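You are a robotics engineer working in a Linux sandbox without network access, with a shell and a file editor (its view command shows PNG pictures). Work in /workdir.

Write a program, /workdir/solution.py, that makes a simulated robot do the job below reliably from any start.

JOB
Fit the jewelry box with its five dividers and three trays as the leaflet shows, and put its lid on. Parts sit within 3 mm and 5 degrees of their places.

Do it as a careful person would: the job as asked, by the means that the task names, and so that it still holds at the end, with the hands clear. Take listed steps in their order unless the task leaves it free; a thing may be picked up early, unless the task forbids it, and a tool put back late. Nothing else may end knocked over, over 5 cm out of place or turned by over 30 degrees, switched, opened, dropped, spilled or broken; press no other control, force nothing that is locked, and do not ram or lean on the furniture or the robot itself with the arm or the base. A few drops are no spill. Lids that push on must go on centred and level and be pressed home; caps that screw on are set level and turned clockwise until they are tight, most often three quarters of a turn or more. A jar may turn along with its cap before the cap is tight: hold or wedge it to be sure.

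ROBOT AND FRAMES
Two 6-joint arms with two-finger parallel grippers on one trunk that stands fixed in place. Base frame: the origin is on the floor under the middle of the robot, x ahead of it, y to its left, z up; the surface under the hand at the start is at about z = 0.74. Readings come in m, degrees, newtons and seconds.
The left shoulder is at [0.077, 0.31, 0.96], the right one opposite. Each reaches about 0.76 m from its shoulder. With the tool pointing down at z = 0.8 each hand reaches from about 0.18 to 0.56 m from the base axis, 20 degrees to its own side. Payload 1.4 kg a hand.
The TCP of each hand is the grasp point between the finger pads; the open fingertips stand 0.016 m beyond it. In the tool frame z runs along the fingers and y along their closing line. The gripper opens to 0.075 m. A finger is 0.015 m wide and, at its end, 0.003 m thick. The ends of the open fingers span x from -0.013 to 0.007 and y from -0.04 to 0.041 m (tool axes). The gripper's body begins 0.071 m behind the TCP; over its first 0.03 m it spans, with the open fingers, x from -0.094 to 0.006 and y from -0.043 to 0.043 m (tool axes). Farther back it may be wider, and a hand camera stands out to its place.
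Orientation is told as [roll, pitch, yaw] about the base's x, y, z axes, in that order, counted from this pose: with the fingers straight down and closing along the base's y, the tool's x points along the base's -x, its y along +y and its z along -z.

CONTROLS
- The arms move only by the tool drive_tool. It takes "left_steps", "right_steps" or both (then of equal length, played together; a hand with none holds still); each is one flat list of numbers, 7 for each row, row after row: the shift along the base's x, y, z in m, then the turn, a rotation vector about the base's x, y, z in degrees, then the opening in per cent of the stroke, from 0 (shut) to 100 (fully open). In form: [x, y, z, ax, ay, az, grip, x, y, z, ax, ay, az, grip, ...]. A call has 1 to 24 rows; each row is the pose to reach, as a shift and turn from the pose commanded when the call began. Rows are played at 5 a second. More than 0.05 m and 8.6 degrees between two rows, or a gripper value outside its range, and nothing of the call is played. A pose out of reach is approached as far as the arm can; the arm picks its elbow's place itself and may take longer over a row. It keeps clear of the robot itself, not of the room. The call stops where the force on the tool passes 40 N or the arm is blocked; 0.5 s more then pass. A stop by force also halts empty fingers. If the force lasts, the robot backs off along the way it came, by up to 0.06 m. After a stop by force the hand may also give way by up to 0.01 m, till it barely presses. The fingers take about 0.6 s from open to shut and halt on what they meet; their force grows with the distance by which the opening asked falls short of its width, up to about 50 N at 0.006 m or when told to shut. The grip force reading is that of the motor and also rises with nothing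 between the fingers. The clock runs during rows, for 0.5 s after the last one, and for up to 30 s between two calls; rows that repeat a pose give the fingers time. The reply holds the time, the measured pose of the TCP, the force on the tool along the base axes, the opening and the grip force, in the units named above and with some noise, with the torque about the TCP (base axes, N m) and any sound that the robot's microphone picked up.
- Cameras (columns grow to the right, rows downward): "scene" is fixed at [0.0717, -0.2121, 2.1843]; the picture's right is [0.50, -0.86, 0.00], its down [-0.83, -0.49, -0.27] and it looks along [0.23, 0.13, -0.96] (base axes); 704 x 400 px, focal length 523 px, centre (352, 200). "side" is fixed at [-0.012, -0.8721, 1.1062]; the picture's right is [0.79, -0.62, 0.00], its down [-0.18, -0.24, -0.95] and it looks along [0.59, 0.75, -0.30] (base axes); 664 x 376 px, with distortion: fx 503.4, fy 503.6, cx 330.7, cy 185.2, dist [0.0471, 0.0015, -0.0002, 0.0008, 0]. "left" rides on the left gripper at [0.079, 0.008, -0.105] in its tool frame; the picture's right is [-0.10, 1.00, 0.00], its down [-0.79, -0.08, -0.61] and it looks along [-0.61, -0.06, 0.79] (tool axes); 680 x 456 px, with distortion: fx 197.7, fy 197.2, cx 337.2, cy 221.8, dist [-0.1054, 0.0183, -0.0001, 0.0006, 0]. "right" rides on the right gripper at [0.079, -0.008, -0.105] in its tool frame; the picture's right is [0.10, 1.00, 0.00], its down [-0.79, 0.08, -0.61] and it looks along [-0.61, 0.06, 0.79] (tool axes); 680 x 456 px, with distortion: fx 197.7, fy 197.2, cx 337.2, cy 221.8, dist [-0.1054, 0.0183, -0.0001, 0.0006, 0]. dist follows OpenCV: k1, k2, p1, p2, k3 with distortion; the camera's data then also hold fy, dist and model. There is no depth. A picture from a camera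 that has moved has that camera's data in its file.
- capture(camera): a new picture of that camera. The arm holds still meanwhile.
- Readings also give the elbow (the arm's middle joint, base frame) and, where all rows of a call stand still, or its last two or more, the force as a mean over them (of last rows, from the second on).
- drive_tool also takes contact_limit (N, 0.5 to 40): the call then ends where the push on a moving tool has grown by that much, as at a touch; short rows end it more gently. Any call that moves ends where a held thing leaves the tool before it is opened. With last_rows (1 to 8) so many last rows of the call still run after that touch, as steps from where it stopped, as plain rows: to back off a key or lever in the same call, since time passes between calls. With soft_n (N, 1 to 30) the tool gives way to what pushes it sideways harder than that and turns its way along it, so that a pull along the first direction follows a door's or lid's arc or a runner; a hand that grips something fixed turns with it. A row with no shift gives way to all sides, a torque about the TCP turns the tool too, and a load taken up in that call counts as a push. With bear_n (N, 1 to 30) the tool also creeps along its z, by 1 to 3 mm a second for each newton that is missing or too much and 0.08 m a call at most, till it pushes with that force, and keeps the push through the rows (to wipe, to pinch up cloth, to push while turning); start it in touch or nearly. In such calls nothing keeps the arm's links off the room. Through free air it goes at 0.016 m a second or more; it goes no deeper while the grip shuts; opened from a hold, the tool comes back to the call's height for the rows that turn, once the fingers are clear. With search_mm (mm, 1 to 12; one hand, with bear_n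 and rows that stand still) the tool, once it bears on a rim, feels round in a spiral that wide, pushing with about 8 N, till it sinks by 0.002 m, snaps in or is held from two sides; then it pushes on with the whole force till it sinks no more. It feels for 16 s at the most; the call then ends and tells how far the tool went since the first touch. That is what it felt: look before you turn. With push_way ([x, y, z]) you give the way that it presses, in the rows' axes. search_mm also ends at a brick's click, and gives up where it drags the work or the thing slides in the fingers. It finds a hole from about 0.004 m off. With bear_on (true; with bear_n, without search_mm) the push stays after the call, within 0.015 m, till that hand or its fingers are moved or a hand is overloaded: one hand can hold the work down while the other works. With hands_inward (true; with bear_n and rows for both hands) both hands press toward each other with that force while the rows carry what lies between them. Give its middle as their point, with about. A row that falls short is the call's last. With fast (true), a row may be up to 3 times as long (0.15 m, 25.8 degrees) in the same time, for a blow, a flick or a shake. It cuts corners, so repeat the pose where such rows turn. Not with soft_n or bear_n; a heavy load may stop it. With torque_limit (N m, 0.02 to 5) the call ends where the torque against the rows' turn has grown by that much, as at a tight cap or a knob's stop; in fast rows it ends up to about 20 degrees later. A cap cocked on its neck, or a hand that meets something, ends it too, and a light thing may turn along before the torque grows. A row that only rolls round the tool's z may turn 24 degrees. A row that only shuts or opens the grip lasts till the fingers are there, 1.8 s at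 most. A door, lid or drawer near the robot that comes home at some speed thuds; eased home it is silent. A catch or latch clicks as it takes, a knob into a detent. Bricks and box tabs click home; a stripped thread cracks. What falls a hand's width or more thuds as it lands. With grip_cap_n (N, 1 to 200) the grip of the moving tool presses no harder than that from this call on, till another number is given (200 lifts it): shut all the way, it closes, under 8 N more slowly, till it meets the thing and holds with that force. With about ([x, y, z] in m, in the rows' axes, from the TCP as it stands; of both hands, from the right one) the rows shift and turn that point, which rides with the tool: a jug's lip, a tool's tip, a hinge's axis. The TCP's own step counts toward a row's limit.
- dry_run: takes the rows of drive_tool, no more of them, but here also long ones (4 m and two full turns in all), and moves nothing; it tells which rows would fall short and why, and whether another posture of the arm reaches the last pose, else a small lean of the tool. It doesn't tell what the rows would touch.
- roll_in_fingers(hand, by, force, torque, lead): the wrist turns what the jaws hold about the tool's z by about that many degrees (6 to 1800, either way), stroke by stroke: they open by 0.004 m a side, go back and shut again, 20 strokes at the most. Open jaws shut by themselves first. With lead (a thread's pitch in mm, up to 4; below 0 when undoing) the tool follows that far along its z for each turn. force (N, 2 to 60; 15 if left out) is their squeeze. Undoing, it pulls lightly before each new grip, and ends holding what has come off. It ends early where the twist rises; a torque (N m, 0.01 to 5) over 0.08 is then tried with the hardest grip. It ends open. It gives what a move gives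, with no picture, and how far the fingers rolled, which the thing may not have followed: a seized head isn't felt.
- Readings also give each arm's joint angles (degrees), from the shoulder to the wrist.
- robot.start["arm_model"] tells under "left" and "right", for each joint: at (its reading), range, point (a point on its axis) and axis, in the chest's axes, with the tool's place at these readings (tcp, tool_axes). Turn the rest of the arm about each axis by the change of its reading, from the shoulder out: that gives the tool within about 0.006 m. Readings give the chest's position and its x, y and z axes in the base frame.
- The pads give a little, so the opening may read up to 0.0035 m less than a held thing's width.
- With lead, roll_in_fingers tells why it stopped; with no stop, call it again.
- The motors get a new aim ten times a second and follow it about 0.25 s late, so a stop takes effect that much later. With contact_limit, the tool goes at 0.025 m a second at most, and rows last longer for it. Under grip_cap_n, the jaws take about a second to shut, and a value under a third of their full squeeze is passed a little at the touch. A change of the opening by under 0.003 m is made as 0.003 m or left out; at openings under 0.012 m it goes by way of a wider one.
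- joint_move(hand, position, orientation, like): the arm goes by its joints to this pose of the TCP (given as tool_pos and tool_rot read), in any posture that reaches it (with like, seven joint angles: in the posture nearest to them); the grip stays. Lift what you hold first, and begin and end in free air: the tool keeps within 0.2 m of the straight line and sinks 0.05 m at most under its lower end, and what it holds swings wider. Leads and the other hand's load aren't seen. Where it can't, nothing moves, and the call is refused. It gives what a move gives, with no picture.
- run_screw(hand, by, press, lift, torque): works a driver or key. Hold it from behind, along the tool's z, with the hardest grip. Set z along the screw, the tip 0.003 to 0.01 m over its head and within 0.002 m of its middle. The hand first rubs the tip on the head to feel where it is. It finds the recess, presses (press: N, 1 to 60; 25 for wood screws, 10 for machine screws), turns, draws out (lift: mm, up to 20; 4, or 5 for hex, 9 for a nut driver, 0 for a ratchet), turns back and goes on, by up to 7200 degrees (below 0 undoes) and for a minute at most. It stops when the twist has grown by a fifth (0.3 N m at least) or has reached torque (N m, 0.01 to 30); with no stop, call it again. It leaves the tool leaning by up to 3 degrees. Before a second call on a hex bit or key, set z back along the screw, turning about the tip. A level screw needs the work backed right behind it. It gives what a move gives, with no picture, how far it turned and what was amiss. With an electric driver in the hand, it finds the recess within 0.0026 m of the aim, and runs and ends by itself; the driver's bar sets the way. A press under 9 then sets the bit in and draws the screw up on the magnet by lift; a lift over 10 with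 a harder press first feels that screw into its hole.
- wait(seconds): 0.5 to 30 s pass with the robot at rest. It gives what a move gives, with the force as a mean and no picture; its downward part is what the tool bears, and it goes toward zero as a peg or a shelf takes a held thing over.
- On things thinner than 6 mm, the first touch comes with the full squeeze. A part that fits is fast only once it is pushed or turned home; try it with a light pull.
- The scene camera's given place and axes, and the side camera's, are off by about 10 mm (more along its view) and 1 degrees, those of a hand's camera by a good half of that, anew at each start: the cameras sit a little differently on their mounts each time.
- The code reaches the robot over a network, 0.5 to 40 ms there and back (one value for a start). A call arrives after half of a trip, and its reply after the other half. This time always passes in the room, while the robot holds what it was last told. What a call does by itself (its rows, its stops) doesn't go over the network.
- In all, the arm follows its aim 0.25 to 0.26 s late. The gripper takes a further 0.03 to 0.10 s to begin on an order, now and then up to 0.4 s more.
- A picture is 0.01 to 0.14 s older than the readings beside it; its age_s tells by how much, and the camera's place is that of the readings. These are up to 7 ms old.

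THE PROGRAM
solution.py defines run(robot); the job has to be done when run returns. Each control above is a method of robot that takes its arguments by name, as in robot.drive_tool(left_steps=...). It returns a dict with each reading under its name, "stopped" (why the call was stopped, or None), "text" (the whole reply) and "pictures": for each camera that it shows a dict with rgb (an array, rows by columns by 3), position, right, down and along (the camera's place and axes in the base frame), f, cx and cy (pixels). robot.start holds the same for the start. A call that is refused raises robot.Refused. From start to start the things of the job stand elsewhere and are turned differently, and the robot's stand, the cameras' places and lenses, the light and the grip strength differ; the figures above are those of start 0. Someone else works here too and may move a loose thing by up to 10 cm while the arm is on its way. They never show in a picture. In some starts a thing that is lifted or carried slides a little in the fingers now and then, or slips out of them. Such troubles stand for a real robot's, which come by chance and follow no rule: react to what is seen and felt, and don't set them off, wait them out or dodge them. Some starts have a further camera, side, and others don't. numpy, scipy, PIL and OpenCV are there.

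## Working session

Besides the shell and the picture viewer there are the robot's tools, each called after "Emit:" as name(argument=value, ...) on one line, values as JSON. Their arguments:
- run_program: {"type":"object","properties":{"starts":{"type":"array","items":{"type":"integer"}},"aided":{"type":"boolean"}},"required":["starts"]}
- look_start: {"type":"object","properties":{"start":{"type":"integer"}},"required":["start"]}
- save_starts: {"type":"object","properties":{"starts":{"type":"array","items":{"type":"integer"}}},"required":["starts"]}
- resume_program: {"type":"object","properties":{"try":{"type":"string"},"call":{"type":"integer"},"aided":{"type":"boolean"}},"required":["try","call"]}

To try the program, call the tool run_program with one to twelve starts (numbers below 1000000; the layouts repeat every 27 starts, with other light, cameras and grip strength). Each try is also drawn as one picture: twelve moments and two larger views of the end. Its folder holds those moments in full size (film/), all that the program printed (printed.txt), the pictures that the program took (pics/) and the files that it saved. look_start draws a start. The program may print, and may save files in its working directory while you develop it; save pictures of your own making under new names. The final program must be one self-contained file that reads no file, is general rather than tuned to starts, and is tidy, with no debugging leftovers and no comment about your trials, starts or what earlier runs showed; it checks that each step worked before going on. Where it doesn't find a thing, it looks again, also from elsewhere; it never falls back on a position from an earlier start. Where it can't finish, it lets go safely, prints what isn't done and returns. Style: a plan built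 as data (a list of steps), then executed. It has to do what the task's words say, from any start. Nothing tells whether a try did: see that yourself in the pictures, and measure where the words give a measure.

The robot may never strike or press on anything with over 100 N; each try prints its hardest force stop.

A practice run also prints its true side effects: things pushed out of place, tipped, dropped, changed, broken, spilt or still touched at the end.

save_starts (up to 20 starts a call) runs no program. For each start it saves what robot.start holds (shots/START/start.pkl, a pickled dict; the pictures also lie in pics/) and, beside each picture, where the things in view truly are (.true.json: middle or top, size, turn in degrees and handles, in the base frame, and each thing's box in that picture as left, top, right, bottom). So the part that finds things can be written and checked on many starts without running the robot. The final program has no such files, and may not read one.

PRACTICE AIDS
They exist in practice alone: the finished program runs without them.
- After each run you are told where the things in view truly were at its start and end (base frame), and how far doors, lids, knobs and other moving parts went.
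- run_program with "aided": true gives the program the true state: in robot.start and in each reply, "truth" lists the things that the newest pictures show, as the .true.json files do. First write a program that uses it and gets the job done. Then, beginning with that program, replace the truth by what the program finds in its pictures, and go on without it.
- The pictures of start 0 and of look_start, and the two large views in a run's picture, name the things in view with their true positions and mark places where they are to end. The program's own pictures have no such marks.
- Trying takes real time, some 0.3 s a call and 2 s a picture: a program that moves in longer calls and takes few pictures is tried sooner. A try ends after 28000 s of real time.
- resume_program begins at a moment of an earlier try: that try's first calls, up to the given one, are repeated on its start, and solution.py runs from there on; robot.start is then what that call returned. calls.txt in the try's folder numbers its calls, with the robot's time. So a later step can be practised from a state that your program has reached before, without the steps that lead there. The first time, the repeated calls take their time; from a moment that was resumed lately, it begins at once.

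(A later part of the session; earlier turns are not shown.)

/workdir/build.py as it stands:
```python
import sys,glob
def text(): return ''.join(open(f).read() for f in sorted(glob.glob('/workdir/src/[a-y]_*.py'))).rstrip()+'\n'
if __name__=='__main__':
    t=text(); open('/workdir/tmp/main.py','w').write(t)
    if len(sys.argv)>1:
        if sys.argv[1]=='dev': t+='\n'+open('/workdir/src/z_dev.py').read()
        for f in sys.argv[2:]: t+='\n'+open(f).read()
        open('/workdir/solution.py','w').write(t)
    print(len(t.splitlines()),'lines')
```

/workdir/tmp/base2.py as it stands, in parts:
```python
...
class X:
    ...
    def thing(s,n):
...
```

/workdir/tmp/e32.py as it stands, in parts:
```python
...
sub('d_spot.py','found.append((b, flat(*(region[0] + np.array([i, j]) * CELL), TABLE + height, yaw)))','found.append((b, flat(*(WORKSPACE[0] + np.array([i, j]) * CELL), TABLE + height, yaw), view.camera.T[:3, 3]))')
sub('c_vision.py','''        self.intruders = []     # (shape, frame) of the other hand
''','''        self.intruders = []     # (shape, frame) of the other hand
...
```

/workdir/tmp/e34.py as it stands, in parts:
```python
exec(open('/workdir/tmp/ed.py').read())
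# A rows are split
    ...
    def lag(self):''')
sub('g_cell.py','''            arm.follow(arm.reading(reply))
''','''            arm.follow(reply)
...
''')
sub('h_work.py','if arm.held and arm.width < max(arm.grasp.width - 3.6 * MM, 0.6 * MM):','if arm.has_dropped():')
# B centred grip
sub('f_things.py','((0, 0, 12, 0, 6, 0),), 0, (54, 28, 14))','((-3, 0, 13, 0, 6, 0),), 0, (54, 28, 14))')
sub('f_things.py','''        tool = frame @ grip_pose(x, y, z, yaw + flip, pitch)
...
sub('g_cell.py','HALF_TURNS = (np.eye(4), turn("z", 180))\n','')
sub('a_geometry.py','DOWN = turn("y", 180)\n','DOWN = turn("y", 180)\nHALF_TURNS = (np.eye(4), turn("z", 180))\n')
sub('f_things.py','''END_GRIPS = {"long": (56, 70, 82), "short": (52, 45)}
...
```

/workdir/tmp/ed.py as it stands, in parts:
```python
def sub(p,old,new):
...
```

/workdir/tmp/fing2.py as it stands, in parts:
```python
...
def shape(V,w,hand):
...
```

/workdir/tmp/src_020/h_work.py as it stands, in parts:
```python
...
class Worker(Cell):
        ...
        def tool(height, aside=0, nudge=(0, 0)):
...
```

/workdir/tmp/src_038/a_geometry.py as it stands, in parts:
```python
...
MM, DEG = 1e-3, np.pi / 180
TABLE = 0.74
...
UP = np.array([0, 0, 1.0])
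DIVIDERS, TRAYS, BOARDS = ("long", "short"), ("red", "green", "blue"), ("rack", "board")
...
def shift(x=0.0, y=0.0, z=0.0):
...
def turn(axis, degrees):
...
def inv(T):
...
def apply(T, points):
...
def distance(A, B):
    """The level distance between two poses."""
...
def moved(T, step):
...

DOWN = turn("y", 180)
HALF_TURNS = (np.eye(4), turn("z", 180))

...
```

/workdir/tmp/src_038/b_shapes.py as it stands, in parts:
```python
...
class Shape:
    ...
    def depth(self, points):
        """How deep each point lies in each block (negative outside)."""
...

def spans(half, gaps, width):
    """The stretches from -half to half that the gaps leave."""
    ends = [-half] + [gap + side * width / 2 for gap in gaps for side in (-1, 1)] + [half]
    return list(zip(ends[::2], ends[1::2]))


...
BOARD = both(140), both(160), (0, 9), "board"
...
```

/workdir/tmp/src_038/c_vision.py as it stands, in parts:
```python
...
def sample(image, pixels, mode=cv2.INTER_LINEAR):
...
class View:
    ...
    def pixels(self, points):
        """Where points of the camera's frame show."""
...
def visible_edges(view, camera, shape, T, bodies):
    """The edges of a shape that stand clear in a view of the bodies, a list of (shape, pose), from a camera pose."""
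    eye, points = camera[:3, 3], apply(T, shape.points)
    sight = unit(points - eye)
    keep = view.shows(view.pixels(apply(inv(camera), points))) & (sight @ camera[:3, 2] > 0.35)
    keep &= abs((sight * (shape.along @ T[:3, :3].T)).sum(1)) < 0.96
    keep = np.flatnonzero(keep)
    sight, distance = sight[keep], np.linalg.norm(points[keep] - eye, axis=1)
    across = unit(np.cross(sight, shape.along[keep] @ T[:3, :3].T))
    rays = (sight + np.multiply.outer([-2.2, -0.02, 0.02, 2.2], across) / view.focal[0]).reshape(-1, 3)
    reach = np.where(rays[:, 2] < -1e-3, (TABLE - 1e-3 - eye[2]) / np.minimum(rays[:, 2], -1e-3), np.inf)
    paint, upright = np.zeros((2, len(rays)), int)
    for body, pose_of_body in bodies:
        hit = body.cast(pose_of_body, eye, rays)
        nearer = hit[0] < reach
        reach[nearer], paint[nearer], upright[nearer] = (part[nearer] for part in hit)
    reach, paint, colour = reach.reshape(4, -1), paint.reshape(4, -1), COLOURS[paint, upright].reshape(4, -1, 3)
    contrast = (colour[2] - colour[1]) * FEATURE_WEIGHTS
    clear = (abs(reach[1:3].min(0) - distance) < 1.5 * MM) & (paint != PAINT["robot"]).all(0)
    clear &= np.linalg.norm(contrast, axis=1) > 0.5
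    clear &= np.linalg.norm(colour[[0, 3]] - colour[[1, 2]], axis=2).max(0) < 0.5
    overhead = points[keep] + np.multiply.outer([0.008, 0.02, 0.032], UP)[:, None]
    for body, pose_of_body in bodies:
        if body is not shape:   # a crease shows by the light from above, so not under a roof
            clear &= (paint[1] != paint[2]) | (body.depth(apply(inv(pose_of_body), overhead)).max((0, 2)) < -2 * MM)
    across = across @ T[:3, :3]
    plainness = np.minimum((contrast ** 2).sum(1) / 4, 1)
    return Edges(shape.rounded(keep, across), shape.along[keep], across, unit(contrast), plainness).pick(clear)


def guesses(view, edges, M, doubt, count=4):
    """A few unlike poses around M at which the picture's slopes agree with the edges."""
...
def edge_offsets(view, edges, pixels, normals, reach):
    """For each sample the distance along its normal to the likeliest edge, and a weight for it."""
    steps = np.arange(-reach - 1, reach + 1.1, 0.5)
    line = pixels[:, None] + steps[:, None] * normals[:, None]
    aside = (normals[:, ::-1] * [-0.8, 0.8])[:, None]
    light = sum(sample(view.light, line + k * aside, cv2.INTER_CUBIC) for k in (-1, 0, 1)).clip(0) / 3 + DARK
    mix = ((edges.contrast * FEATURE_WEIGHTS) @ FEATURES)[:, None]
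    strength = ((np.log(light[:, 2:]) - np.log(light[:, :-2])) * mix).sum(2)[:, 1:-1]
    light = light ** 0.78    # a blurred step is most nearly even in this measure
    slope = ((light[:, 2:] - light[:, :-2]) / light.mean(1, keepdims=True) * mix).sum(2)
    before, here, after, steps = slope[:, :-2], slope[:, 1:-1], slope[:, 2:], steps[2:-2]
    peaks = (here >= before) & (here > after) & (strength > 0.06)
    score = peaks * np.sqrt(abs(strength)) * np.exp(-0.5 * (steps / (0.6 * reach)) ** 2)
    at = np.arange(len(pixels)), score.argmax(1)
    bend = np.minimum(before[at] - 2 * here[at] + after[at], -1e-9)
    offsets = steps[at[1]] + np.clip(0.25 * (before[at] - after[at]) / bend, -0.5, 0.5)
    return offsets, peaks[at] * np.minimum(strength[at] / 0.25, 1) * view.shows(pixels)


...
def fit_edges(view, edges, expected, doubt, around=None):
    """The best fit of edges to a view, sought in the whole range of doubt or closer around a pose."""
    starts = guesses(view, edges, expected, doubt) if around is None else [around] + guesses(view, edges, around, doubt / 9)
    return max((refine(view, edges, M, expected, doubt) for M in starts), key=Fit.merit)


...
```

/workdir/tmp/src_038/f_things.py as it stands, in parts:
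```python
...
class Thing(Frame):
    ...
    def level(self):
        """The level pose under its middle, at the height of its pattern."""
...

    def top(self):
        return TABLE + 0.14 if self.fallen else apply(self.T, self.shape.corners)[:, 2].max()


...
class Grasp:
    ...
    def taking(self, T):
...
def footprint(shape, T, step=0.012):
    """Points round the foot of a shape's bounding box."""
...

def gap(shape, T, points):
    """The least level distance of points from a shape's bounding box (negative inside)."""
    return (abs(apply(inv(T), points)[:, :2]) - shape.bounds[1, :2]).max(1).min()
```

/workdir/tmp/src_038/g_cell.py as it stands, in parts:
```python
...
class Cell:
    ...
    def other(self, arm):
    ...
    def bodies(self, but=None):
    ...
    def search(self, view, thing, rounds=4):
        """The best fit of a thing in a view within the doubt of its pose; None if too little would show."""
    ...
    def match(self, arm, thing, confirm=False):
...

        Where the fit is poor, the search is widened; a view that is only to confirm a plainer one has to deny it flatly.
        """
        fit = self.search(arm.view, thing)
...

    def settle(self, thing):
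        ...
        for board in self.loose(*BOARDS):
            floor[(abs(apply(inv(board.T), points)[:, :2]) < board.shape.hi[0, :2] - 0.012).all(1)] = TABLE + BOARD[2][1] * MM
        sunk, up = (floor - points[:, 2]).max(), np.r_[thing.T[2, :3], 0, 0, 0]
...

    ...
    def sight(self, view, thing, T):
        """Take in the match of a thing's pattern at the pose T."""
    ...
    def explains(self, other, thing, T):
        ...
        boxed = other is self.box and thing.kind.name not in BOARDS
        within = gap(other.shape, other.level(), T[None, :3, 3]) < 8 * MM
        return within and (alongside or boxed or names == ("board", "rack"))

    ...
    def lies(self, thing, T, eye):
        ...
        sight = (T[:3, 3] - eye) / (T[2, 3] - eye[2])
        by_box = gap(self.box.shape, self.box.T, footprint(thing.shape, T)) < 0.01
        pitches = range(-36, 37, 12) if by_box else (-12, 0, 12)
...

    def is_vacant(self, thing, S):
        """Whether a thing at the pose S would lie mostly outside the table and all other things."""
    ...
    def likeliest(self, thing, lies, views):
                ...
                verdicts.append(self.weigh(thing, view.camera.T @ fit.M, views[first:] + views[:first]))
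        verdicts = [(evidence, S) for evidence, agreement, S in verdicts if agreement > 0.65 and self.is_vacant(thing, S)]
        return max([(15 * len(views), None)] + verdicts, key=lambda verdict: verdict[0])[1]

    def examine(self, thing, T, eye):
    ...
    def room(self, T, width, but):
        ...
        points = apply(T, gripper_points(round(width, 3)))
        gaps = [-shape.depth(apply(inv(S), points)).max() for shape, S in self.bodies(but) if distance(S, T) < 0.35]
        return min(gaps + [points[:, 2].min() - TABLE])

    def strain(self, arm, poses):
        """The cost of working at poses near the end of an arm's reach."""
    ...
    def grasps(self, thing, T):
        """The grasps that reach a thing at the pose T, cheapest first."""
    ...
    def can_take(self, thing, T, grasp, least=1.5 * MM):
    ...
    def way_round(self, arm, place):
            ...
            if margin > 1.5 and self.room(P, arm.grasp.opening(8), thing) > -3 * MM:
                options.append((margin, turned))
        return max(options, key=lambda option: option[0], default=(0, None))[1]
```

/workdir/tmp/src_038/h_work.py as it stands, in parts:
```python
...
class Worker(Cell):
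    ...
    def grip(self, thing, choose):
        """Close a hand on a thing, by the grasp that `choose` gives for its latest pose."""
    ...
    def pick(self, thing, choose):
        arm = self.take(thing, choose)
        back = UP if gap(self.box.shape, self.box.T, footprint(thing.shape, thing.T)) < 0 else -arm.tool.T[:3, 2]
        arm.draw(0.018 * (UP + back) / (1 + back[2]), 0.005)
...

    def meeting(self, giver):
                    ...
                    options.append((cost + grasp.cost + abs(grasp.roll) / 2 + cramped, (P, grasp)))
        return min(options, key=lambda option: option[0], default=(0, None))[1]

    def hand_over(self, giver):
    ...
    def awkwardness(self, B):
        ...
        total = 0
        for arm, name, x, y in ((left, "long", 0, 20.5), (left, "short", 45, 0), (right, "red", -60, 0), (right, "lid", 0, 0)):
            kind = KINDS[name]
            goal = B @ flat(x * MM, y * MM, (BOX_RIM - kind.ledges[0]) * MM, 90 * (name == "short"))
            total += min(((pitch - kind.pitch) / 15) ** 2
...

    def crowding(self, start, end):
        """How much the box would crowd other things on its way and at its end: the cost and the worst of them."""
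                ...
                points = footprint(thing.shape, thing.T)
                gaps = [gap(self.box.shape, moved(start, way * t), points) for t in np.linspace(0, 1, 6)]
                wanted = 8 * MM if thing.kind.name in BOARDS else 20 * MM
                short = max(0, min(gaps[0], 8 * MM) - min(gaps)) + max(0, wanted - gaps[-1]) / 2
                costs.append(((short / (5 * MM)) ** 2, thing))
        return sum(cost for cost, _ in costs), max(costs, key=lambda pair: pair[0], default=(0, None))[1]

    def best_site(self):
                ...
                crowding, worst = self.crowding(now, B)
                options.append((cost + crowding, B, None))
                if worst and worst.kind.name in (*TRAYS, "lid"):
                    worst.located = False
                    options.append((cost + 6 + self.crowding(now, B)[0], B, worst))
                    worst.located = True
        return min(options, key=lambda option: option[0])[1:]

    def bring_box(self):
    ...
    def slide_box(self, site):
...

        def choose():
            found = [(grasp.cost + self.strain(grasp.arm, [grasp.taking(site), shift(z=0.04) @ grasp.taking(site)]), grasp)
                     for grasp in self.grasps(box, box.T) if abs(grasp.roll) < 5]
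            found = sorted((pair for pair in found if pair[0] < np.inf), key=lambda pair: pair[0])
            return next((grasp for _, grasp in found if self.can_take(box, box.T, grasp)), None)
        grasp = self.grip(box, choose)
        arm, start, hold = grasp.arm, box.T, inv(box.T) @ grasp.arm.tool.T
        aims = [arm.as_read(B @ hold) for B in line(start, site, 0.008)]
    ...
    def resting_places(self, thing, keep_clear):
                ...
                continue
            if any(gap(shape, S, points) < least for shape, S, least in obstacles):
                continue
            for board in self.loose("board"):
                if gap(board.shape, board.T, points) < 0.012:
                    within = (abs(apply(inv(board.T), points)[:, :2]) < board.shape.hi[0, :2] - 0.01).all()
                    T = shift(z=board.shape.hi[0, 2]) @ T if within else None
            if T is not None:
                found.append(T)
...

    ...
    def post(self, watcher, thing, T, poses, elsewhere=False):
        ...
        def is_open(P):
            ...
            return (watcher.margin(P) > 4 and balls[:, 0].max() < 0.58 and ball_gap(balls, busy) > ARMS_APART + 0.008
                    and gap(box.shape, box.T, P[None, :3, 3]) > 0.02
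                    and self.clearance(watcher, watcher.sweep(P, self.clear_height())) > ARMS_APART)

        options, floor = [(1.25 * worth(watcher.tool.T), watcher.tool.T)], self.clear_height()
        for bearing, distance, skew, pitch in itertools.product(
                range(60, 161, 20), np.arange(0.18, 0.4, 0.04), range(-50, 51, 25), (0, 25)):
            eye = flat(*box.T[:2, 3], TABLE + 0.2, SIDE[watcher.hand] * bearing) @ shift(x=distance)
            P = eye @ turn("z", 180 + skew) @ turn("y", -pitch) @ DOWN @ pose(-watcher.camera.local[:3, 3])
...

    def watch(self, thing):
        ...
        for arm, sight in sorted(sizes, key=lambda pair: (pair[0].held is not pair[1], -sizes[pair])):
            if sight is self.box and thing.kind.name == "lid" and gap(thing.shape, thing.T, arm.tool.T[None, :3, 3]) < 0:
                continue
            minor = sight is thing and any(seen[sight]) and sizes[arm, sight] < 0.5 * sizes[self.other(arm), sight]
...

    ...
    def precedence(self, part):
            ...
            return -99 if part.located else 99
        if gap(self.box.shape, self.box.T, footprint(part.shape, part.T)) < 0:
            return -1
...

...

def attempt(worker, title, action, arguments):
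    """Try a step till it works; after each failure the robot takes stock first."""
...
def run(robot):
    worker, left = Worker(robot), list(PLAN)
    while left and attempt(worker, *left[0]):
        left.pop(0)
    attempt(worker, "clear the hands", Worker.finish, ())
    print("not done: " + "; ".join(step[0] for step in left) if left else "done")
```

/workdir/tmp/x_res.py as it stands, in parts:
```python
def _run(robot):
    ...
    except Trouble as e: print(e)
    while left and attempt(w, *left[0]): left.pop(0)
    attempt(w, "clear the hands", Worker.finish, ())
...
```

```bash
cd /workdir; python - <<'E'
exec(open('/workdir/tmp/ed.py').read())
sub('f_things.py','''def gap(shape, T, points):
    """The least level distance of points from a shape's bounding box (negative inside)."""
    return (abs(apply(inv(T), points)[:, :2]) - shape.bounds[1, :2]).max(1).min()
''','''def gaps(shape, T, points):
    """The level distances of points from a shape's bounding box (negative inside)."""
    return (abs(apply(inv(T), points)[..., :2]) - shape.bounds[1, :2]).max(-1)
''')
sub('f_things.py','''    def top(self):
''','''    def gaps(self, points):
        return gaps(self.shape, self.T, points)

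    def overlaps(self, thing, T, margin=0):
        """Whether another thing at the pose T reaches into this one, seen from above."""
        return self.gaps(footprint(thing.shape, T)).min() < margin

    def top(self):
''')
sub('g_cell.py','within = gap(other.shape, other.level(), T[None, :3, 3]) < 8 * MM','within = gaps(other.shape, other.level(), T[:3, 3]) < 8 * MM')
sub('g_cell.py','by_box = gap(self.box.shape, self.box.T, footprint(thing.shape, T)) < 0.01','by_box = self.box.overlaps(thing, T, 0.01)')
sub('g_cell.py','floor[(abs(apply(inv(board.T), points)[:, :2]) < board.shape.hi[0, :2] - 0.012).all(1)] = TABLE + BOARD[2][1] * MM','floor[board.gaps(points) < -0.012] = TABLE + board.shape.hi[0, 2]')
sub('g_cell.py','''        gaps = [-shape.depth(apply(inv(S), points)).max() for shape, S in self.bodies(but) if distance(S, T) < 0.35]
        return min(gaps + [points[:, 2].min() - TABLE])''','''        rooms = [-shape.depth(apply(inv(S), points)).max() for shape, S in self.bodies(but) if distance(S, T) < 0.35]
        return min(rooms + [points[:, 2].min() - TABLE])''')
sub('h_work.py','back = UP if gap(self.box.shape, self.box.T, footprint(thing.shape, thing.T)) < 0 else','back = UP if self.box.overlaps(thing, thing.T) else')
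sub('h_work.py','''                gaps = [gap(self.box.shape, moved(start, way * t), points) for t in np.linspace(0, 1, 6)]
                wanted = 8 * MM if thing.kind.name in BOARDS else 20 * MM
                short = max(0, min(gaps[0], 8 * MM) - min(gaps)) + max(0, wanted - gaps[-1]) / 2
''','''                apart = [gaps(self.box.shape, moved(start, way * t), points).min() for t in np.linspace(0, 1, 6)]
                wanted = 8 * MM if thing.kind.name in BOARDS else 20 * MM
                short = max(0, min(apart[0], 8 * MM) - min(apart)) + max(0, wanted - apart[-1]) / 2
''')
sub('h_work.py','if any(gap(shape, S, points) < least for','if any(gaps(shape, S, points).min() < least for')
sub('h_work.py','''                if gap(board.shape, board.T, points) < 0.012:
                    within = (abs(apply(inv(board.T), points)[:, :2]) < board.shape.hi[0, :2] - 0.01).all()
                    T = shift(z=board.shape.hi[0, 2]) @ T if within else None
''','''                if board.gaps(points).min() < 0.012:
                    T = shift(z=board.shape.hi[0, 2]) @ T if board.gaps(points).max() < -0.01 else None
''')
sub('h_work.py','and gap(box.shape, box.T, P[None, :3, 3]) > 0.02','and box.gaps(P[:3, 3]) > 0.02')
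sub('h_work.py','''thing.kind.name == "lid" and gap(thing.shape, thing.T, arm.tool.T[None, :3, 3]) < 0:
                continue''','''thing.kind.name == "lid" and thing.gaps(arm.tool.T[:3, 3]) < 0:
                continue    # the lid hides the box from that hand''')
sub('h_work.py','if gap(self.box.shape, self.box.T, footprint(part.shape, part.T)) < 0:','if self.box.overlaps(part, part.T):')
sub('c_vision.py','''    starts = guesses(view, edges, expected, doubt) if around is None else [around] + guesses(view, edges, around, doubt / 9)
''','''    if around is None:
        starts = guesses(view, edges, expected, doubt)
    else:
        starts = [around] + guesses(view, edges, around, doubt / 9)
''')
sub('g_cell.py','''        Where the fit is poor, the search is widened; a view that is only to confirm a plainer one has to deny it flatly.
''','''        A poor fit widens the search. A view that is only to confirm a plainer one has to deny it flatly for that.
''')
sub('g_cell.py','''        verdicts = [(evidence, S) for evidence, agreement, S in verdicts if agreement > 0.65 and self.is_vacant(thing, S)]
        return max([(15 * len(views), None)] + verdicts, key=lambda verdict: verdict[0])[1]
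''','''        sound = [(-evidence, S) for evidence, agreement, S in verdicts
                 if evidence > 15 * len(views) and agreement > 0.65 and self.is_vacant(thing, S)]
        return cheapest(sound)
''')
sub('h_work.py','''        for arm, name, x, y in ((left, "long", 0, 20.5), (left, "short", 45, 0), (right, "red", -60, 0), (right, "lid", 0, 0)):
''','''        for arm, name, x, y in ((left, "long", 0, 20.5), (left, "short", 45, 0),
                                (right, "red", -60, 0), (right, "lid", 0, 0)):
''')
sub('h_work.py','''        def choose():
            found = [(grasp.cost + self.strain(grasp.arm, [grasp.taking(site), shift(z=0.04) @ grasp.taking(site)]), grasp)
                     for grasp in self.grasps(box, box.T) if abs(grasp.roll) < 5]
            found = sorted((pair for pair in found if pair[0] < np.inf), key=lambda pair: pair[0])
            return next((grasp for _, grasp in found if self.can_take(box, box.T, grasp)), None)
        grasp = self.grip(box, choose)
''','''        def effort(grasp):
            return grasp.cost + self.strain(grasp.arm, [grasp.taking(site), shift(z=0.04) @ grasp.taking(site)])

        def suits(grasp):
            return abs(grasp.roll) < 5 and effort(grasp) < np.inf and self.can_take(box, box.T, grasp)
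        grasp = self.grip(box, lambda: next(filter(suits, sorted(self.grasps(box, box.T), key=effort)), None))
''')
sub('a_geometry.py','''DOWN = turn("y", 180)
''','''def cheapest(options):
    """The choice that costs least among (cost, choice) pairs; None if there are none."""
    return min(options, key=lambda option: option[0], default=(0, None))[1]


DOWN = turn("y", 180)
''')
sub('h_work.py','        return min(options, key=lambda option: option[0], default=(0, None))[1]\n','        return cheapest(options)\n')
sub('g_cell.py','''                options.append((margin, turned))
        return max(options, key=lambda option: option[0], default=(0, None))[1]
''','''                options.append((-margin, turned))
        return cheapest(options)
''')
sub('h_work.py','return sum(cost for cost, _ in costs), max(costs, key=lambda pair: pair[0], default=(0, None))[1]','return sum(cost for cost, _ in costs), cheapest((-cost, thing) for cost, thing in costs)')
sub('h_work.py','options.append((cost + crowding, B, None))','options.append((cost + crowding, (B, None)))')
sub('h_work.py','options.append((cost + 6 + self.crowding(now, B)[0], B, worst))','options.append((cost + 6 + self.crowding(now, B)[0], (B, worst)))')
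sub('h_work.py','        return min(options, key=lambda option: option[0])[1:]\n','        return cheapest(options)\n')
# shadowing
sub('b_shapes.py','''def spans(half, gaps, width):
    """The stretches from -half to half that the gaps leave."""
    ends = [-half] + [gap + side * width / 2 for gap in gaps for side in (-1, 1)] + [half]''','''def spans(half, slots, width):
    """The stretches from -half to half that some slots leave."""
    ends = [-half] + [slot + side * width / 2 for slot in slots for side in (-1, 1)] + [half]''')
sub('c_vision.py','sight, distance = sight[keep]','sight, length = sight[keep]')
sub('c_vision.py','abs(reach[1:3].min(0) - distance)','abs(reach[1:3].min(0) - length)')
sub('c_vision.py','    line = pixels[:, None] + steps','    profile = pixels[:, None] + steps')
sub('c_vision.py','sample(view.light, line + k','sample(view.light, profile + k')
sub('h_work.py','for bearing, distance, skew, pitch in','for bearing, away, skew, pitch in')
sub('h_work.py','@ shift(x=distance)','@ shift(x=away)')
sub('h_work.py','def attempt(worker, title','def carry_out(worker, title')
sub('h_work.py','while left and attempt(worker','while left and carry_out(worker')
sub('h_work.py','    attempt(worker, "clear','    carry_out(worker, "clear')
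E
sed -i 's/attempt(w,/carry_out(w,/g' tmp/x_res.py; grep -n "attempt(" tmp/x_*.py tmp/mock.py; grep -n "gap(" src/z_dev.py | grep -v ball_gap; python build.py dev; awk 'length>120 {print FILENAME": "FNR": "$0}' src/[a-h]*.py; timeout 500 python tmp/mock.py 8 | tail -3
```

```text
2126 lines
#761 done
#761 end t=496 real=61
```

```bash
cd /workdir; sed -i "s/^DROP = .*/DROP = {'long': 0.25, 'short': 0.25, 'red': 0.35, 'green': 0.35, 'blue': 0.35, 'lid': 0.5}/" tmp/x_drop.py; python build.py dev tmp/x_drop.py
```

```text
2146 lines
```

Emit:
run_program(starts=[167,168,169,170,171,172,173,174,175,176,177,178], aided=true)

```text
start 167: the program ran to its end; ended at 1102 s after 944 calls; force stops 0; side effects: none; picture: runs/039_start167/film.png
truly, at the start (base frame, m): jewelry box middle [0.495, 0.058, 0.771], turned -68.0 degrees; long divider middle [0.544, 0.35, 0.763], turned -91.0 degrees; long divider middle [0.592, 0.349, 0.763], turned -91.0 degrees; short divider middle [0.4, 0.353, 0.763], turned -91.0 degrees; short divider middle [0.448, 0.352, 0.763], turned -91.0 degrees; short divider middle [0.496, 0.351, 0.763], turned -91.0 degrees; red-lined tray middle [0.38, -0.426, 0.754], turned 101.0 degrees; green-lined tray middle [0.474, -0.148, 0.758], turned -113.0 degrees; blue-lined tray middle [0.415, -0.291, 0.758], turned 37.0 degrees; jewelry box lid middle [0.631, -0.359, 0.766], turned -48.0 degrees; tray board middle [0.517, -0.258, 0.744], turned -95.0 degrees; divider board middle [0.52, 0.351, 0.749], turned -91.0 degrees
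truly, at the end (base frame, m): jewelry box middle [0.407, 0.039, 0.771], turned -78.0 degrees; long divider middle [0.427, 0.044, 0.762], turned 102.0 degrees; long divider middle [0.387, 0.035, 0.762], turned 102.0 degrees; short divider middle [0.417, -0.005, 0.762], turned 12.0 degrees; short divider middle [0.407, 0.039, 0.762], turned -168.0 degrees; short divider middle [0.398, 0.083, 0.762], turned -168.0 degrees; red-lined tray middle [0.395, 0.097, 0.785], turned -78.0 degrees; green-lined tray middle [0.407, 0.039, 0.785], turned -78.0 degrees; blue-lined tray middle [0.419, -0.019, 0.785], turned 102.0 degrees; jewelry box lid middle [0.407, 0.039, 0.814], turned 102.0 degrees; divider board middle [0.523, 0.35, 0.749], turned -91.0 degrees; tray board middle [0.517, -0.258, 0.744], turned -95.0 degrees
#235 fit the right short divider: dropped on purpose
#487 fit the left short divider: dropped on purpose
#775 put the blue tray on the right: the right arm stopped: stopped in row 4 (right hand): the held thing left the tool; the commanded pose is now the measured one
#944 done
#944 end t=1102 real=1647

start 168: the program ran to its end; ended at 1691 s after 1256 calls; force stops 0; side effects: none; picture: runs/039_start168/film.png
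truly, at the start (base frame, m): jewelry box middle [0.488, -0.006, 0.771], turned -121.0 degrees; long divider middle [0.552, 0.321, 0.763], turned -89.0 degrees; long divider middle [0.6, 0.322, 0.763], turned -89.0 degrees; short divider middle [0.408, 0.318, 0.763], turned -89.0 degrees; short divider middle [0.456, 0.319, 0.763], turned -89.0 degrees; short divider middle [0.504, 0.32, 0.763], turned -89.0 degrees; red-lined tray middle [0.444, -0.518, 0.749], turned -90.0 degrees; green-lined tray middle [0.325, -0.179, 0.754], turned 95.0 degrees; blue-lined tray middle [0.394, -0.328, 0.758], turned 74.0 degrees; jewelry box lid middle [0.691, -0.357, 0.765], turned -161.0 degrees; tray board middle [0.522, -0.314, 0.744], turned -90.0 degrees; divider board middle [0.528, 0.32, 0.749], turned -89.0 degrees
truly, at the end (base frame, m): jewelry box middle [0.399, 0.028, 0.771], turned -101.0 degrees; long divider middle [0.42, 0.024, 0.762], turned -101.0 degrees; long divider middle [0.379, 0.032, 0.762], turned 79.0 degrees; short divider middle [0.408, 0.072, 0.762], turned -11.0 degrees; short divider middle [0.391, -0.017, 0.762], turned -11.0 degrees; short divider middle [0.4, 0.028, 0.762], turned 169.0 degrees; red-lined tray middle [0.41, 0.086, 0.785], turned 79.0 degrees; green-lined tray middle [0.399, 0.028, 0.785], turned 79.0 degrees; blue-lined tray middle [0.388, -0.03, 0.785], turned 79.0 degrees; jewelry box lid middle [0.399, 0.028, 0.814], turned -100.0 degrees; tray board middle [0.522, -0.314, 0.744], turned -90.0 degrees; divider board middle [0.531, 0.32, 0.749], turned -89.0 degrees
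#179 fit the near long divider: dropped on purpose
#356 fit the right short divider: dropped on purpose
#393 fit the right short divider: the short is not where it was
#598 fit the middle short divider: dropped on purpose
#771 fit the left short divider: the short is not where it was
#799 fit the left short divider: the short is not where it was
#803 fit the left short divider: the left arm stopped: stopped in row 5 (left hand): the held thing left the tool; the commanded pose is now the measured one
#1256 done
#1256 end t=1691 real=2392

start 169: the program ran to its end; ended at 919 s after 773 calls; force stops 0; side effects: none; picture: runs/039_start169/film.png
truly, at the start (base frame, m): jewelry box middle [0.554, 0.078, 0.771], turned -104.0 degrees; long divider middle [0.602, 0.389, 0.763], turned -91.0 degrees; long divider middle [0.65, 0.388, 0.763], turned -91.0 degrees; short divider middle [0.458, 0.39, 0.763], turned -91.0 degrees; short divider middle [0.506, 0.389, 0.763], turned -91.0 degrees; short divider middle [0.554, 0.389, 0.763], turned -91.0 degrees; red-lined tray middle [0.491, -0.358, 0.758], turned 80.0 degrees; green-lined tray middle [0.381, -0.096, 0.754], turned -93.0 degrees; blue-lined tray middle [0.443, -0.235, 0.758], turned -2.0 degrees; jewelry box lid middle [0.721, -0.269, 0.766], turned 130.0 degrees; tray board middle [0.578, -0.224, 0.744], turned -91.0 degrees; divider board middle [0.578, 0.389, 0.749], turned -91.0 degrees
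truly, at the end (base frame, m): jewelry box middle [0.364, 0.063, 0.771], turned -80.0 degrees; long divider middle [0.385, 0.068, 0.762], turned -80.0 degrees; long divider middle [0.344, 0.06, 0.762], turned -80.0 degrees; short divider middle [0.489, 0.388, 0.762], turned -95.0 degrees; short divider middle [0.236, -0.483, 0.743], turned -19.0 degrees; short divider middle [0.372, 0.019, 0.762], turned 10.0 degrees; red-lined tray middle [0.491, -0.358, 0.758], turned 80.0 degrees; green-lined tray middle [0.381, -0.096, 0.754], turned -93.0 degrees; blue-lined tray middle [0.443, -0.235, 0.758], turned -2.0 degrees; jewelry box lid middle [0.721, -0.269, 0.766], turned 130.0 degrees; divider board middle [0.573, 0.387, 0.749], turned -91.0 degrees
#289 fit the right short divider: dropped on purpose
#330 fit the right short divider: dropped on purpose
#698 fit the middle short divider: the short does not go down
#705 fit the middle short divider: there is no room to put the short down
#706 fit the middle short divider: there is no room to put the short down
#707 fit the middle short divider: there is no room to put the short down
#708 fit the middle short divider: there is no room to put the short down
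#709 fit the middle short divider: there is no room to put the short down
#710 fit the middle short divider: there is no room to put the short down
#711 fit the middle short divider: there is no room to put the short down
#712 fit the middle short divider: there is no room to put the short down
#713 fit the middle short divider: there is no room to put the short down
#714 fit the middle short divider: there is no room to put the short down
#715 fit the middle short divider: there is no room to put the short down
#773 not done: fit the middle short divider; fit the left short divider; put the red tray on the left; put the green tray in the middle; put the blue tray on the right; put the lid on
#773 end t=919 real=1525

start 170: the program ran to its end; ended at 967 s after 924 calls; force stops 0; side effects: none; picture: runs/039_start170/film.png
truly, at the start (base frame, m): jewelry box middle [0.516, 0.114, 0.771], turned -59.0 degrees; long divider middle [0.599, 0.417, 0.763], turned -84.0 degrees; long divider middle [0.647, 0.423, 0.763], turned -84.0 degrees; short divider middle [0.456, 0.402, 0.763], turned -84.0 degrees; short divider middle [0.504, 0.407, 0.763], turned -84.0 degrees; short divider middle [0.551, 0.412, 0.763], turned -84.0 degrees; red-lined tray middle [0.451, -0.348, 0.758], turned -148.0 degrees; green-lined tray middle [0.625, -0.09, 0.755], turned -93.0 degrees; blue-lined tray middle [0.44, -0.175, 0.758], turned 78.0 degrees; jewelry box lid middle [0.629, -0.291, 0.766], turned 73.0 degrees; tray board middle [0.544, -0.234, 0.744], turned -98.0 degrees; divider board middle [0.575, 0.415, 0.749], turned -84.0 degrees
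truly, at the end (base frame, m): jewelry box middle [0.365, 0.066, 0.771], turned -77.0 degrees; long divider middle [0.385, 0.071, 0.762], turned -77.0 degrees; long divider middle [0.345, 0.062, 0.762], turned -77.0 degrees; short divider middle [0.355, 0.11, 0.762], turned -167.0 degrees; short divider middle [0.375, 0.023, 0.762], turned -167.0 degrees; short divider middle [0.364, 0.066, 0.762], turned 13.0 degrees; red-lined tray middle [0.352, 0.124, 0.785], turned -77.0 degrees; green-lined tray middle [0.365, 0.066, 0.785], turned -77.0 degrees; blue-lined tray middle [0.378, 0.008, 0.785], turned 103.0 degrees; jewelry box lid middle [0.365, 0.066, 0.814], turned 103.0 degrees; divider board middle [0.568, 0.414, 0.749], turned -84.0 degrees
#19 slide the box within reach of both arms: the box is not where it was
#238 fit the right short divider: dropped on purpose
#676 put the green tray in the middle: dropped on purpose
#924 done
#924 end t=967 real=1389

start 171: the program ran to its end; ended at 993 s after 941 calls; force stops 0; side effects: none; picture: runs/039_start171/film.png
truly, at the start (base frame, m): jewelry box middle [0.502, 0.008, 0.771], turned -86.0 degrees; long divider middle [0.559, 0.282, 0.763], turned -91.0 degrees; long divider middle [0.607, 0.282, 0.763], turned -91.0 degrees; short divider middle [0.415, 0.284, 0.763], turned -91.0 degrees; short divider middle [0.463, 0.284, 0.763], turned -91.0 degrees; short divider middle [0.511, 0.283, 0.763], turned -91.0 degrees; red-lined tray middle [0.436, -0.478, 0.757], turned 19.0 degrees; green-lined tray middle [0.556, -0.207, 0.758], turned 91.0 degrees; blue-lined tray middle [0.327, -0.122, 0.749], turned 83.0 degrees; jewelry box lid middle [0.65, -0.355, 0.766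], turned 165.0 degrees; divider board middle [0.535, 0.283, 0.749], turned -91.0 degrees; tray board middle [0.524, -0.335, 0.744], turned -96.0 degrees
truly, at the end (base frame, m): jewelry box middle [0.407, 0.016, 0.771], turned -102.0 degrees; long divider middle [0.427, 0.012, 0.762], turned 78.0 degrees; long divider middle [0.387, 0.02, 0.762], turned 78.0 degrees; short divider middle [0.417, 0.06, 0.762], turned 168.0 degrees; short divider middle [0.398, -0.027, 0.762], turned 169.0 degrees; short divider middle [0.407, 0.016, 0.762], turned 169.0 degrees; red-lined tray middle [0.42, 0.075, 0.785], turned 78.0 degrees; green-lined tray middle [0.408, 0.018, 0.785], turned 78.0 degrees; blue-lined tray middle [0.396, -0.041, 0.785], turned 78.0 degrees; jewelry box lid middle [0.408, 0.017, 0.814], turned -102.0 degrees; tray board middle [0.524, -0.335, 0.744], turned -96.0 degrees; divider board middle [0.536, 0.283, 0.749], turned -91.0 degrees
#244 fit the right short divider: the left arm stopped: stopped in row 3 (left hand): the held thing left the tool; the commanded pose is now the measured one
#466 fit the left short divider: dropped on purpose
#941 done
#941 end t=993 real=1467

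start 172: the program ran to its end; ended at 1199 s after 1079 calls; force stops 0; side effects: none; picture: runs/039_start172/film.png
truly, at the start (base frame, m): jewelry box middle [0.475, 0.163, 0.771], turned -105.0 degrees; long divider middle [0.541, 0.452, 0.763], turned -88.0 degrees; long divider middle [0.589, 0.454, 0.763], turned -88.0 degrees; short divider middle [0.397, 0.447, 0.763], turned -88.0 degrees; short divider middle [0.445, 0.449, 0.763], turned -88.0 degrees; short divider middle [0.493, 0.45, 0.763], turned -88.0 degrees; red-lined tray middle [0.363, -0.255, 0.758], turned 86.0 degrees; green-lined tray middle [0.311, -0.038, 0.754], turned 23.0 degrees; blue-lined tray middle [0.444, -0.115, 0.758], turned -104.0 degrees; jewelry box lid middle [0.64, -0.212, 0.766], turned -96.0 degrees; divider board middle [0.517, 0.451, 0.749], turned -88.0 degrees; tray board middle [0.511, -0.138, 0.744], turned -93.0 degrees
truly, at the end (base frame, m): jewelry box middle [0.402, 0.123, 0.771], turned -104.0 degrees; long divider middle [0.422, 0.119, 0.762], turned -104.0 degrees; long divider middle [0.382, 0.129, 0.762], turned -104.0 degrees; short divider middle [0.402, 0.123, 0.762], turned 166.0 degrees; short divider middle [0.413, 0.167, 0.762], turned 166.0 degrees; short divider middle [0.391, 0.08, 0.762], turned -14.0 degrees; red-lined tray middle [0.417, 0.181, 0.785], turned 76.0 degrees; green-lined tray middle [0.401, 0.124, 0.785], turned -104.0 degrees; blue-lined tray middle [0.388, 0.066, 0.785], turned -104.0 degrees; jewelry box lid middle [0.403, 0.124, 0.814], turned -104.0 degrees; divider board middle [0.518, 0.451, 0.749], turned -88.0 degrees
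#232 fit the right short divider: dropped on purpose
#276 fit the right short divider: dropped on purpose
#719 put the red tray on the left: the right arm stopped: stopped in row 12 (right hand): the held thing left the tool; the commanded pose is now the measured one
#920 put the blue tray on the right: dropped on purpose
#1079 done
#1079 end t=1199 real=1759

start 173: the program ran to its end; ended at 1129 s after 636 calls; force stops 0; side effects: none; picture: runs/039_start173/film.png
truly, at the start (base frame, m): jewelry box middle [0.498, 0.061, 0.771], turned -88.0 degrees; long divider middle [0.561, 0.402, 0.763], turned -87.0 degrees; long divider middle [0.609, 0.404, 0.763], turned -87.0 degrees; short divider middle [0.417, 0.395, 0.763], turned -87.0 degrees; short divider middle [0.465, 0.397, 0.763], turned -87.0 degrees; short divider middle [0.513, 0.399, 0.763], turned -87.0 degrees; red-lined tray middle [0.38, -0.322, 0.758], turned 36.0 degrees; green-lined tray middle [0.292, -0.048, 0.749], turned 23.0 degrees; blue-lined tray middle [0.454, -0.219, 0.758], turned -91.0 degrees; jewelry box lid middle [0.616, -0.303, 0.766], turned 92.0 degrees; tray board middle [0.536, -0.22, 0.744], turned -91.0 degrees; divider board middle [0.537, 0.401, 0.749], turned -87.0 degrees
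truly, at the end (base frame, m): jewelry box middle [0.401, 0.065, 0.771], turned -80.0 degrees; long divider middle [0.421, 0.069, 0.762], turned -80.0 degrees; long divider middle [0.381, 0.062, 0.762], turned -80.0 degrees; short divider middle [0.409, 0.021, 0.762], turned -170.0 degrees; short divider middle [0.401, 0.066, 0.762], turned -170.0 degrees; short divider middle [0.392, 0.109, 0.762], turned 10.0 degrees; red-lined tray middle [0.451, -0.09, 0.778], turned 110.0 degrees; green-lined tray middle [0.292, -0.048, 0.749], turned 23.0 degrees; blue-lined tray middle [0.454, -0.219, 0.758], turned -91.0 degrees; jewelry box lid middle [0.616, -0.303, 0.766], turned 92.0 degrees; divider board middle [0.535, 0.399, 0.749], turned -88.0 degrees
#512 put the red tray on the left: dropped on purpose
#525 put the red tray on the left: no red was found
#536 put the red tray on the left: no red was found
#547 put the red tray on the left: no red was found
#558 put the red tray on the left: no red was found
#569 put the red tray on the left: no red was found
#580 put the red tray on the left: no red was found
#591 put the red tray on the left: no red was found
#602 put the red tray on the left: no red was found
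#613 put the red tray on the left: no red was found
#624 put the red tray on the left: no red was found
#635 put the red tray on the left: no red was found
#636 not done: put the red tray on the left; put the green tray in the middle; put the blue tray on the right; put the lid on
#636 end t=1129 real=2090

start 174: the program ran to its end; ended at 1229 s after 1081 calls; force stops 0; side effects: none; picture: runs/039_start174/film.png
truly, at the start (base frame, m): jewelry box middle [0.519, 0.024, 0.771], turned -72.0 degrees; long divider middle [0.567, 0.363, 0.763], turned -92.0 degrees; long divider middle [0.615, 0.362, 0.763], turned -92.0 degrees; short divider middle [0.423, 0.367, 0.763], turned -92.0 degrees; short divider middle [0.471, 0.366, 0.763], turned -92.0 degrees; short divider middle [0.519, 0.365, 0.763], turned -92.0 degrees; red-lined tray middle [0.379, -0.391, 0.758], turned 158.0 degrees; green-lined tray middle [0.298, -0.089, 0.749], turned 178.0 degrees; blue-lined tray middle [0.417, -0.268, 0.758], turned -93.0 degrees; jewelry box lid middle [0.572, -0.256, 0.766], turned 79.0 degrees; tray board middle [0.499, -0.273, 0.744], turned -93.0 degrees; divider board middle [0.543, 0.364, 0.749], turned -92.0 degrees
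truly, at the end (base frame, m): jewelry box middle [0.406, 0.042, 0.771], turned -77.0 degrees; long divider middle [0.386, 0.038, 0.762], turned 103.0 degrees; long divider middle [0.426, 0.047, 0.762], turned -77.0 degrees; short divider middle [0.416, -0.001, 0.762], turned -167.0 degrees; short divider middle [0.406, 0.042, 0.762], turned -167.0 degrees; short divider middle [0.396, 0.086, 0.762], turned -167.0 degrees; red-lined tray middle [0.394, 0.099, 0.785], turned -77.0 degrees; green-lined tray middle [0.405, 0.042, 0.785], turned 103.0 degrees; blue-lined tray middle [0.419, -0.015, 0.785], turned -77.0 degrees; jewelry box lid middle [0.407, 0.043, 0.814], turned 103.0 degrees; divider board middle [0.544, 0.364, 0.749], turned -92.0 degrees; tray board middle [0.499, -0.273, 0.744], turned -93.0 degrees
#68 fit the far long divider: dropped on purpose
#458 fit the left short divider: dropped on purpose
#564 fit the left short divider: the right arm stopped: out of reach
#835 put the green tray in the middle: dropped on purpose
#1081 done
#1081 end t=1229 real=1710

start 175: the program ran to its end; ended at 1049 s after 1004 calls; force stops 0; side effects: none; picture: runs/039_start175/film.png
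truly, at the start (base frame, m): jewelry box middle [0.458, -0.024, 0.771], turned -82.0 degrees; long divider middle [0.555, 0.284, 0.763], turned -94.0 degrees; long divider middle [0.603, 0.281, 0.763], turned -94.0 degrees; short divider middle [0.411, 0.295, 0.763], turned -94.0 degrees; short divider middle [0.459, 0.291, 0.763], turned -94.0 degrees; short divider middle [0.507, 0.288, 0.763], turned -94.0 degrees; red-lined tray middle [0.401, -0.435, 0.758], turned -110.0 degrees; green-lined tray middle [0.617, -0.167, 0.758], turned -173.0 degrees; blue-lined tray middle [0.457, -0.335, 0.758], turned 91.0 degrees; jewelry box lid middle [0.673, -0.376, 0.766], turned 0.0 degrees; tray board middle [0.523, -0.309, 0.744], turned -91.0 degrees; divider board middle [0.531, 0.286, 0.749], turned -94.0 degrees
truly, at the end (base frame, m): jewelry box middle [0.399, -0.007, 0.771], turned -102.0 degrees; long divider middle [0.419, -0.011, 0.762], turned 78.0 degrees; long divider middle [0.379, -0.002, 0.762], turned 78.0 degrees; short divider middle [0.389, -0.05, 0.762], turned 168.0 degrees; short divider middle [0.399, -0.007, 0.762], turned 168.0 degrees; short divider middle [0.408, 0.038, 0.762], turned 168.0 degrees; red-lined tray middle [0.412, 0.051, 0.785], turned -102.0 degrees; green-lined tray middle [0.399, -0.007, 0.785], turned -102.0 degrees; blue-lined tray middle [0.386, -0.064, 0.785], turned 78.0 degrees; jewelry box lid middle [0.399, -0.006, 0.814], turned 78.0 degrees; tray board middle [0.523, -0.309, 0.744], turned -91.0 degrees; divider board middle [0.532, 0.286, 0.749], turned -94.0 degrees
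#184 fit the near long divider: dropped on purpose
#612 put the red tray on the left: dropped on purpose
#881 put the lid on: dropped on purpose
#1004 done
#1004 end t=1049 real=1528

start 176: the program ran to its end; ended at 1617 s after 1290 calls; force stops 0; side effects: none; picture: runs/039_start176/film.png
truly, at the start (base frame, m): jewelry box middle [0.472, 0.084, 0.771], turned -74.0 degrees; long divider middle [0.545, 0.4, 0.763], turned -96.0 degrees; long divider middle [0.593, 0.396, 0.763], turned -96.0 degrees; short divider middle [0.402, 0.415, 0.763], turned -96.0 degrees; short divider middle [0.45, 0.41, 0.763], turned -96.0 degrees; short divider middle [0.498, 0.405, 0.763], turned -96.0 degrees; red-lined tray middle [0.375, -0.406, 0.756], turned 143.0 degrees; green-lined tray middle [0.376, -0.119, 0.758], turned -139.0 degrees; blue-lined tray middle [0.518, -0.105, 0.758], turned -53.0 degrees; jewelry box lid middle [0.64, -0.267, 0.766], turned -4.0 degrees; tray board middle [0.494, -0.229, 0.744], turned -82.0 degrees; divider board middle [0.521, 0.403, 0.749], turned -96.0 degrees
truly, at the end (base frame, m): jewelry box middle [0.369, 0.067, 0.771], turned -79.0 degrees; long divider middle [0.389, 0.07, 0.762], turned -80.0 degrees; long divider middle [0.349, 0.063, 0.762], turned 100.0 degrees; short divider middle [0.377, 0.023, 0.762], turned -169.0 degrees; short divider middle [0.361, 0.111, 0.762], turned -169.0 degrees; short divider middle [0.369, 0.067, 0.762], turned 11.0 degrees; red-lined tray middle [0.358, 0.124, 0.785], turned -80.0 degrees; green-lined tray middle [0.369, 0.067, 0.785], turned -79.0 degrees; blue-lined tray middle [0.379, 0.009, 0.785], turned -79.0 degrees; jewelry box lid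 middle [0.369, 0.067, 0.814], turned 101.0 degrees; divider board middle [0.521, 0.403, 0.749], turned -96.0 degrees; tray board middle [0.494, -0.229, 0.744], turned -82.0 degrees
#65 fit the far long divider: dropped on purpose
#107 fit the far long divider: dropped on purpose
#275 fit the near long divider: the long is not where it was
#556 fit the middle short divider: dropped on purpose
#596 fit the middle short divider: the short has slipped out of the fingers
#879 put the red tray on the left: dropped on purpose
#1164 put the lid on: dropped on purpose
#1199 put the lid on: the right arm stopped: stopped in row 4 (right hand): the held thing left the tool; the commanded pose is now the measured one
#1290 done
#1290 end t=1617 real=2202

start 177: the program ran to its end; ended at 1143 s after 1026 calls; force stops 0; side effects: none; picture: runs/039_start177/film.png
truly, at the start (base frame, m): jewelry box middle [0.559, 0.089, 0.771], turned -70.0 degrees; long divider middle [0.593, 0.418, 0.763], turned -83.0 degrees; long divider middle [0.641, 0.424, 0.763], turned -83.0 degrees; short divider middle [0.45, 0.401, 0.763], turned -83.0 degrees; short divider middle [0.498, 0.407, 0.763], turned -83.0 degrees; short divider middle [0.545, 0.412, 0.763], turned -83.0 degrees; red-lined tray middle [0.419, -0.368, 0.756], turned -83.0 degrees; green-lined tray middle [0.499, -0.093, 0.758], turned 75.0 degrees; blue-lined tray middle [0.491, -0.274, 0.758], turned -112.0 degrees; jewelry box lid middle [0.682, -0.246, 0.766], turned 176.0 degrees; divider board middle [0.569, 0.415, 0.749], turned -83.0 degrees; tray board middle [0.568, -0.234, 0.744], turned -98.0 degrees
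truly, at the end (base frame, m): jewelry box middle [0.359, 0.082, 0.771], turned -80.0 degrees; long divider middle [0.379, 0.085, 0.762], turned -80.0 degrees; long divider middle [0.339, 0.078, 0.762], turned -80.0 degrees; short divider middle [0.359, 0.082, 0.762], turned -170.0 degrees; short divider middle [0.352, 0.126, 0.762], turned 10.0 degrees; short divider middle [0.367, 0.037, 0.762], turned 10.0 degrees; red-lined tray middle [0.348, 0.139, 0.785], turned -80.0 degrees; green-lined tray middle [0.36, 0.081, 0.785], turned 100.0 degrees; blue-lined tray middle [0.37, 0.024, 0.785], turned -80.0 degrees; jewelry box lid middle [0.359, 0.082, 0.814], turned -80.0 degrees; divider board middle [0.566, 0.415, 0.749], turned -83.0 degrees
#18 slide the box within reach of both arms: the box is not where it was
#241 fit the right short divider: dropped on purpose
#285 fit the right short divider: dropped on purpose
#699 put the red tray on the left: dropped on purpose
#1026 done
#1026 end t=1143 real=1563

start 178: the program ran to its end; ended at 908 s after 866 calls; force stops 0; side effects: none; picture: runs/039_start178/film.png
truly, at the start (base frame, m): jewelry box middle [0.519, -0.004, 0.771], turned -123.0 degrees; long divider middle [0.539, 0.312, 0.763], turned -85.0 degrees; long divider middle [0.587, 0.316, 0.763], turned -85.0 degrees; short divider middle [0.396, 0.3, 0.763], turned -85.0 degrees; short divider middle [0.443, 0.304, 0.763], turned -85.0 degrees; short divider middle [0.491, 0.308, 0.763], turned -85.0 degrees; red-lined tray middle [0.49, -0.434, 0.758], turned -62.0 degrees; green-lined tray middle [0.294, -0.125, 0.749], turned -5.0 degrees; blue-lined tray middle [0.497, -0.23, 0.758], turned 154.0 degrees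; jewelry box lid middle [0.682, -0.36, 0.766], turned -168.0 degrees; divider board middle [0.515, 0.31, 0.749], turned -85.0 degrees; tray board middle [0.538, -0.336, 0.744], turned -89.0 degrees
truly, at the end (base frame, m): jewelry box middle [0.404, 0.027, 0.771], turned -80.0 degrees; long divider middle [0.425, 0.03, 0.762], turned 100.0 degrees; long divider middle [0.384, 0.023, 0.762], turned 100.0 degrees; short divider middle [0.413, -0.018, 0.762], turned -170.0 degrees; short divider middle [0.397, 0.072, 0.762], turned -170.0 degrees; short divider middle [0.404, 0.027, 0.762], turned -170.0 degrees; red-lined tray middle [0.395, 0.085, 0.785], turned 100.0 degrees; green-lined tray middle [0.404, 0.028, 0.785], turned -80.0 degrees; blue-lined tray middle [0.414, -0.031, 0.785], turned -80.0 degrees; jewelry box lid middle [0.404, 0.027, 0.814], turned -80.0 degrees; tray board middle [0.538, -0.336, 0.744], turned -89.0 degrees; divider board middle [0.516, 0.31, 0.749], turned -85.0 degrees
#324 fit the middle short divider: dropped on purpose
#866 done
#866 end t=908 real=1292
```

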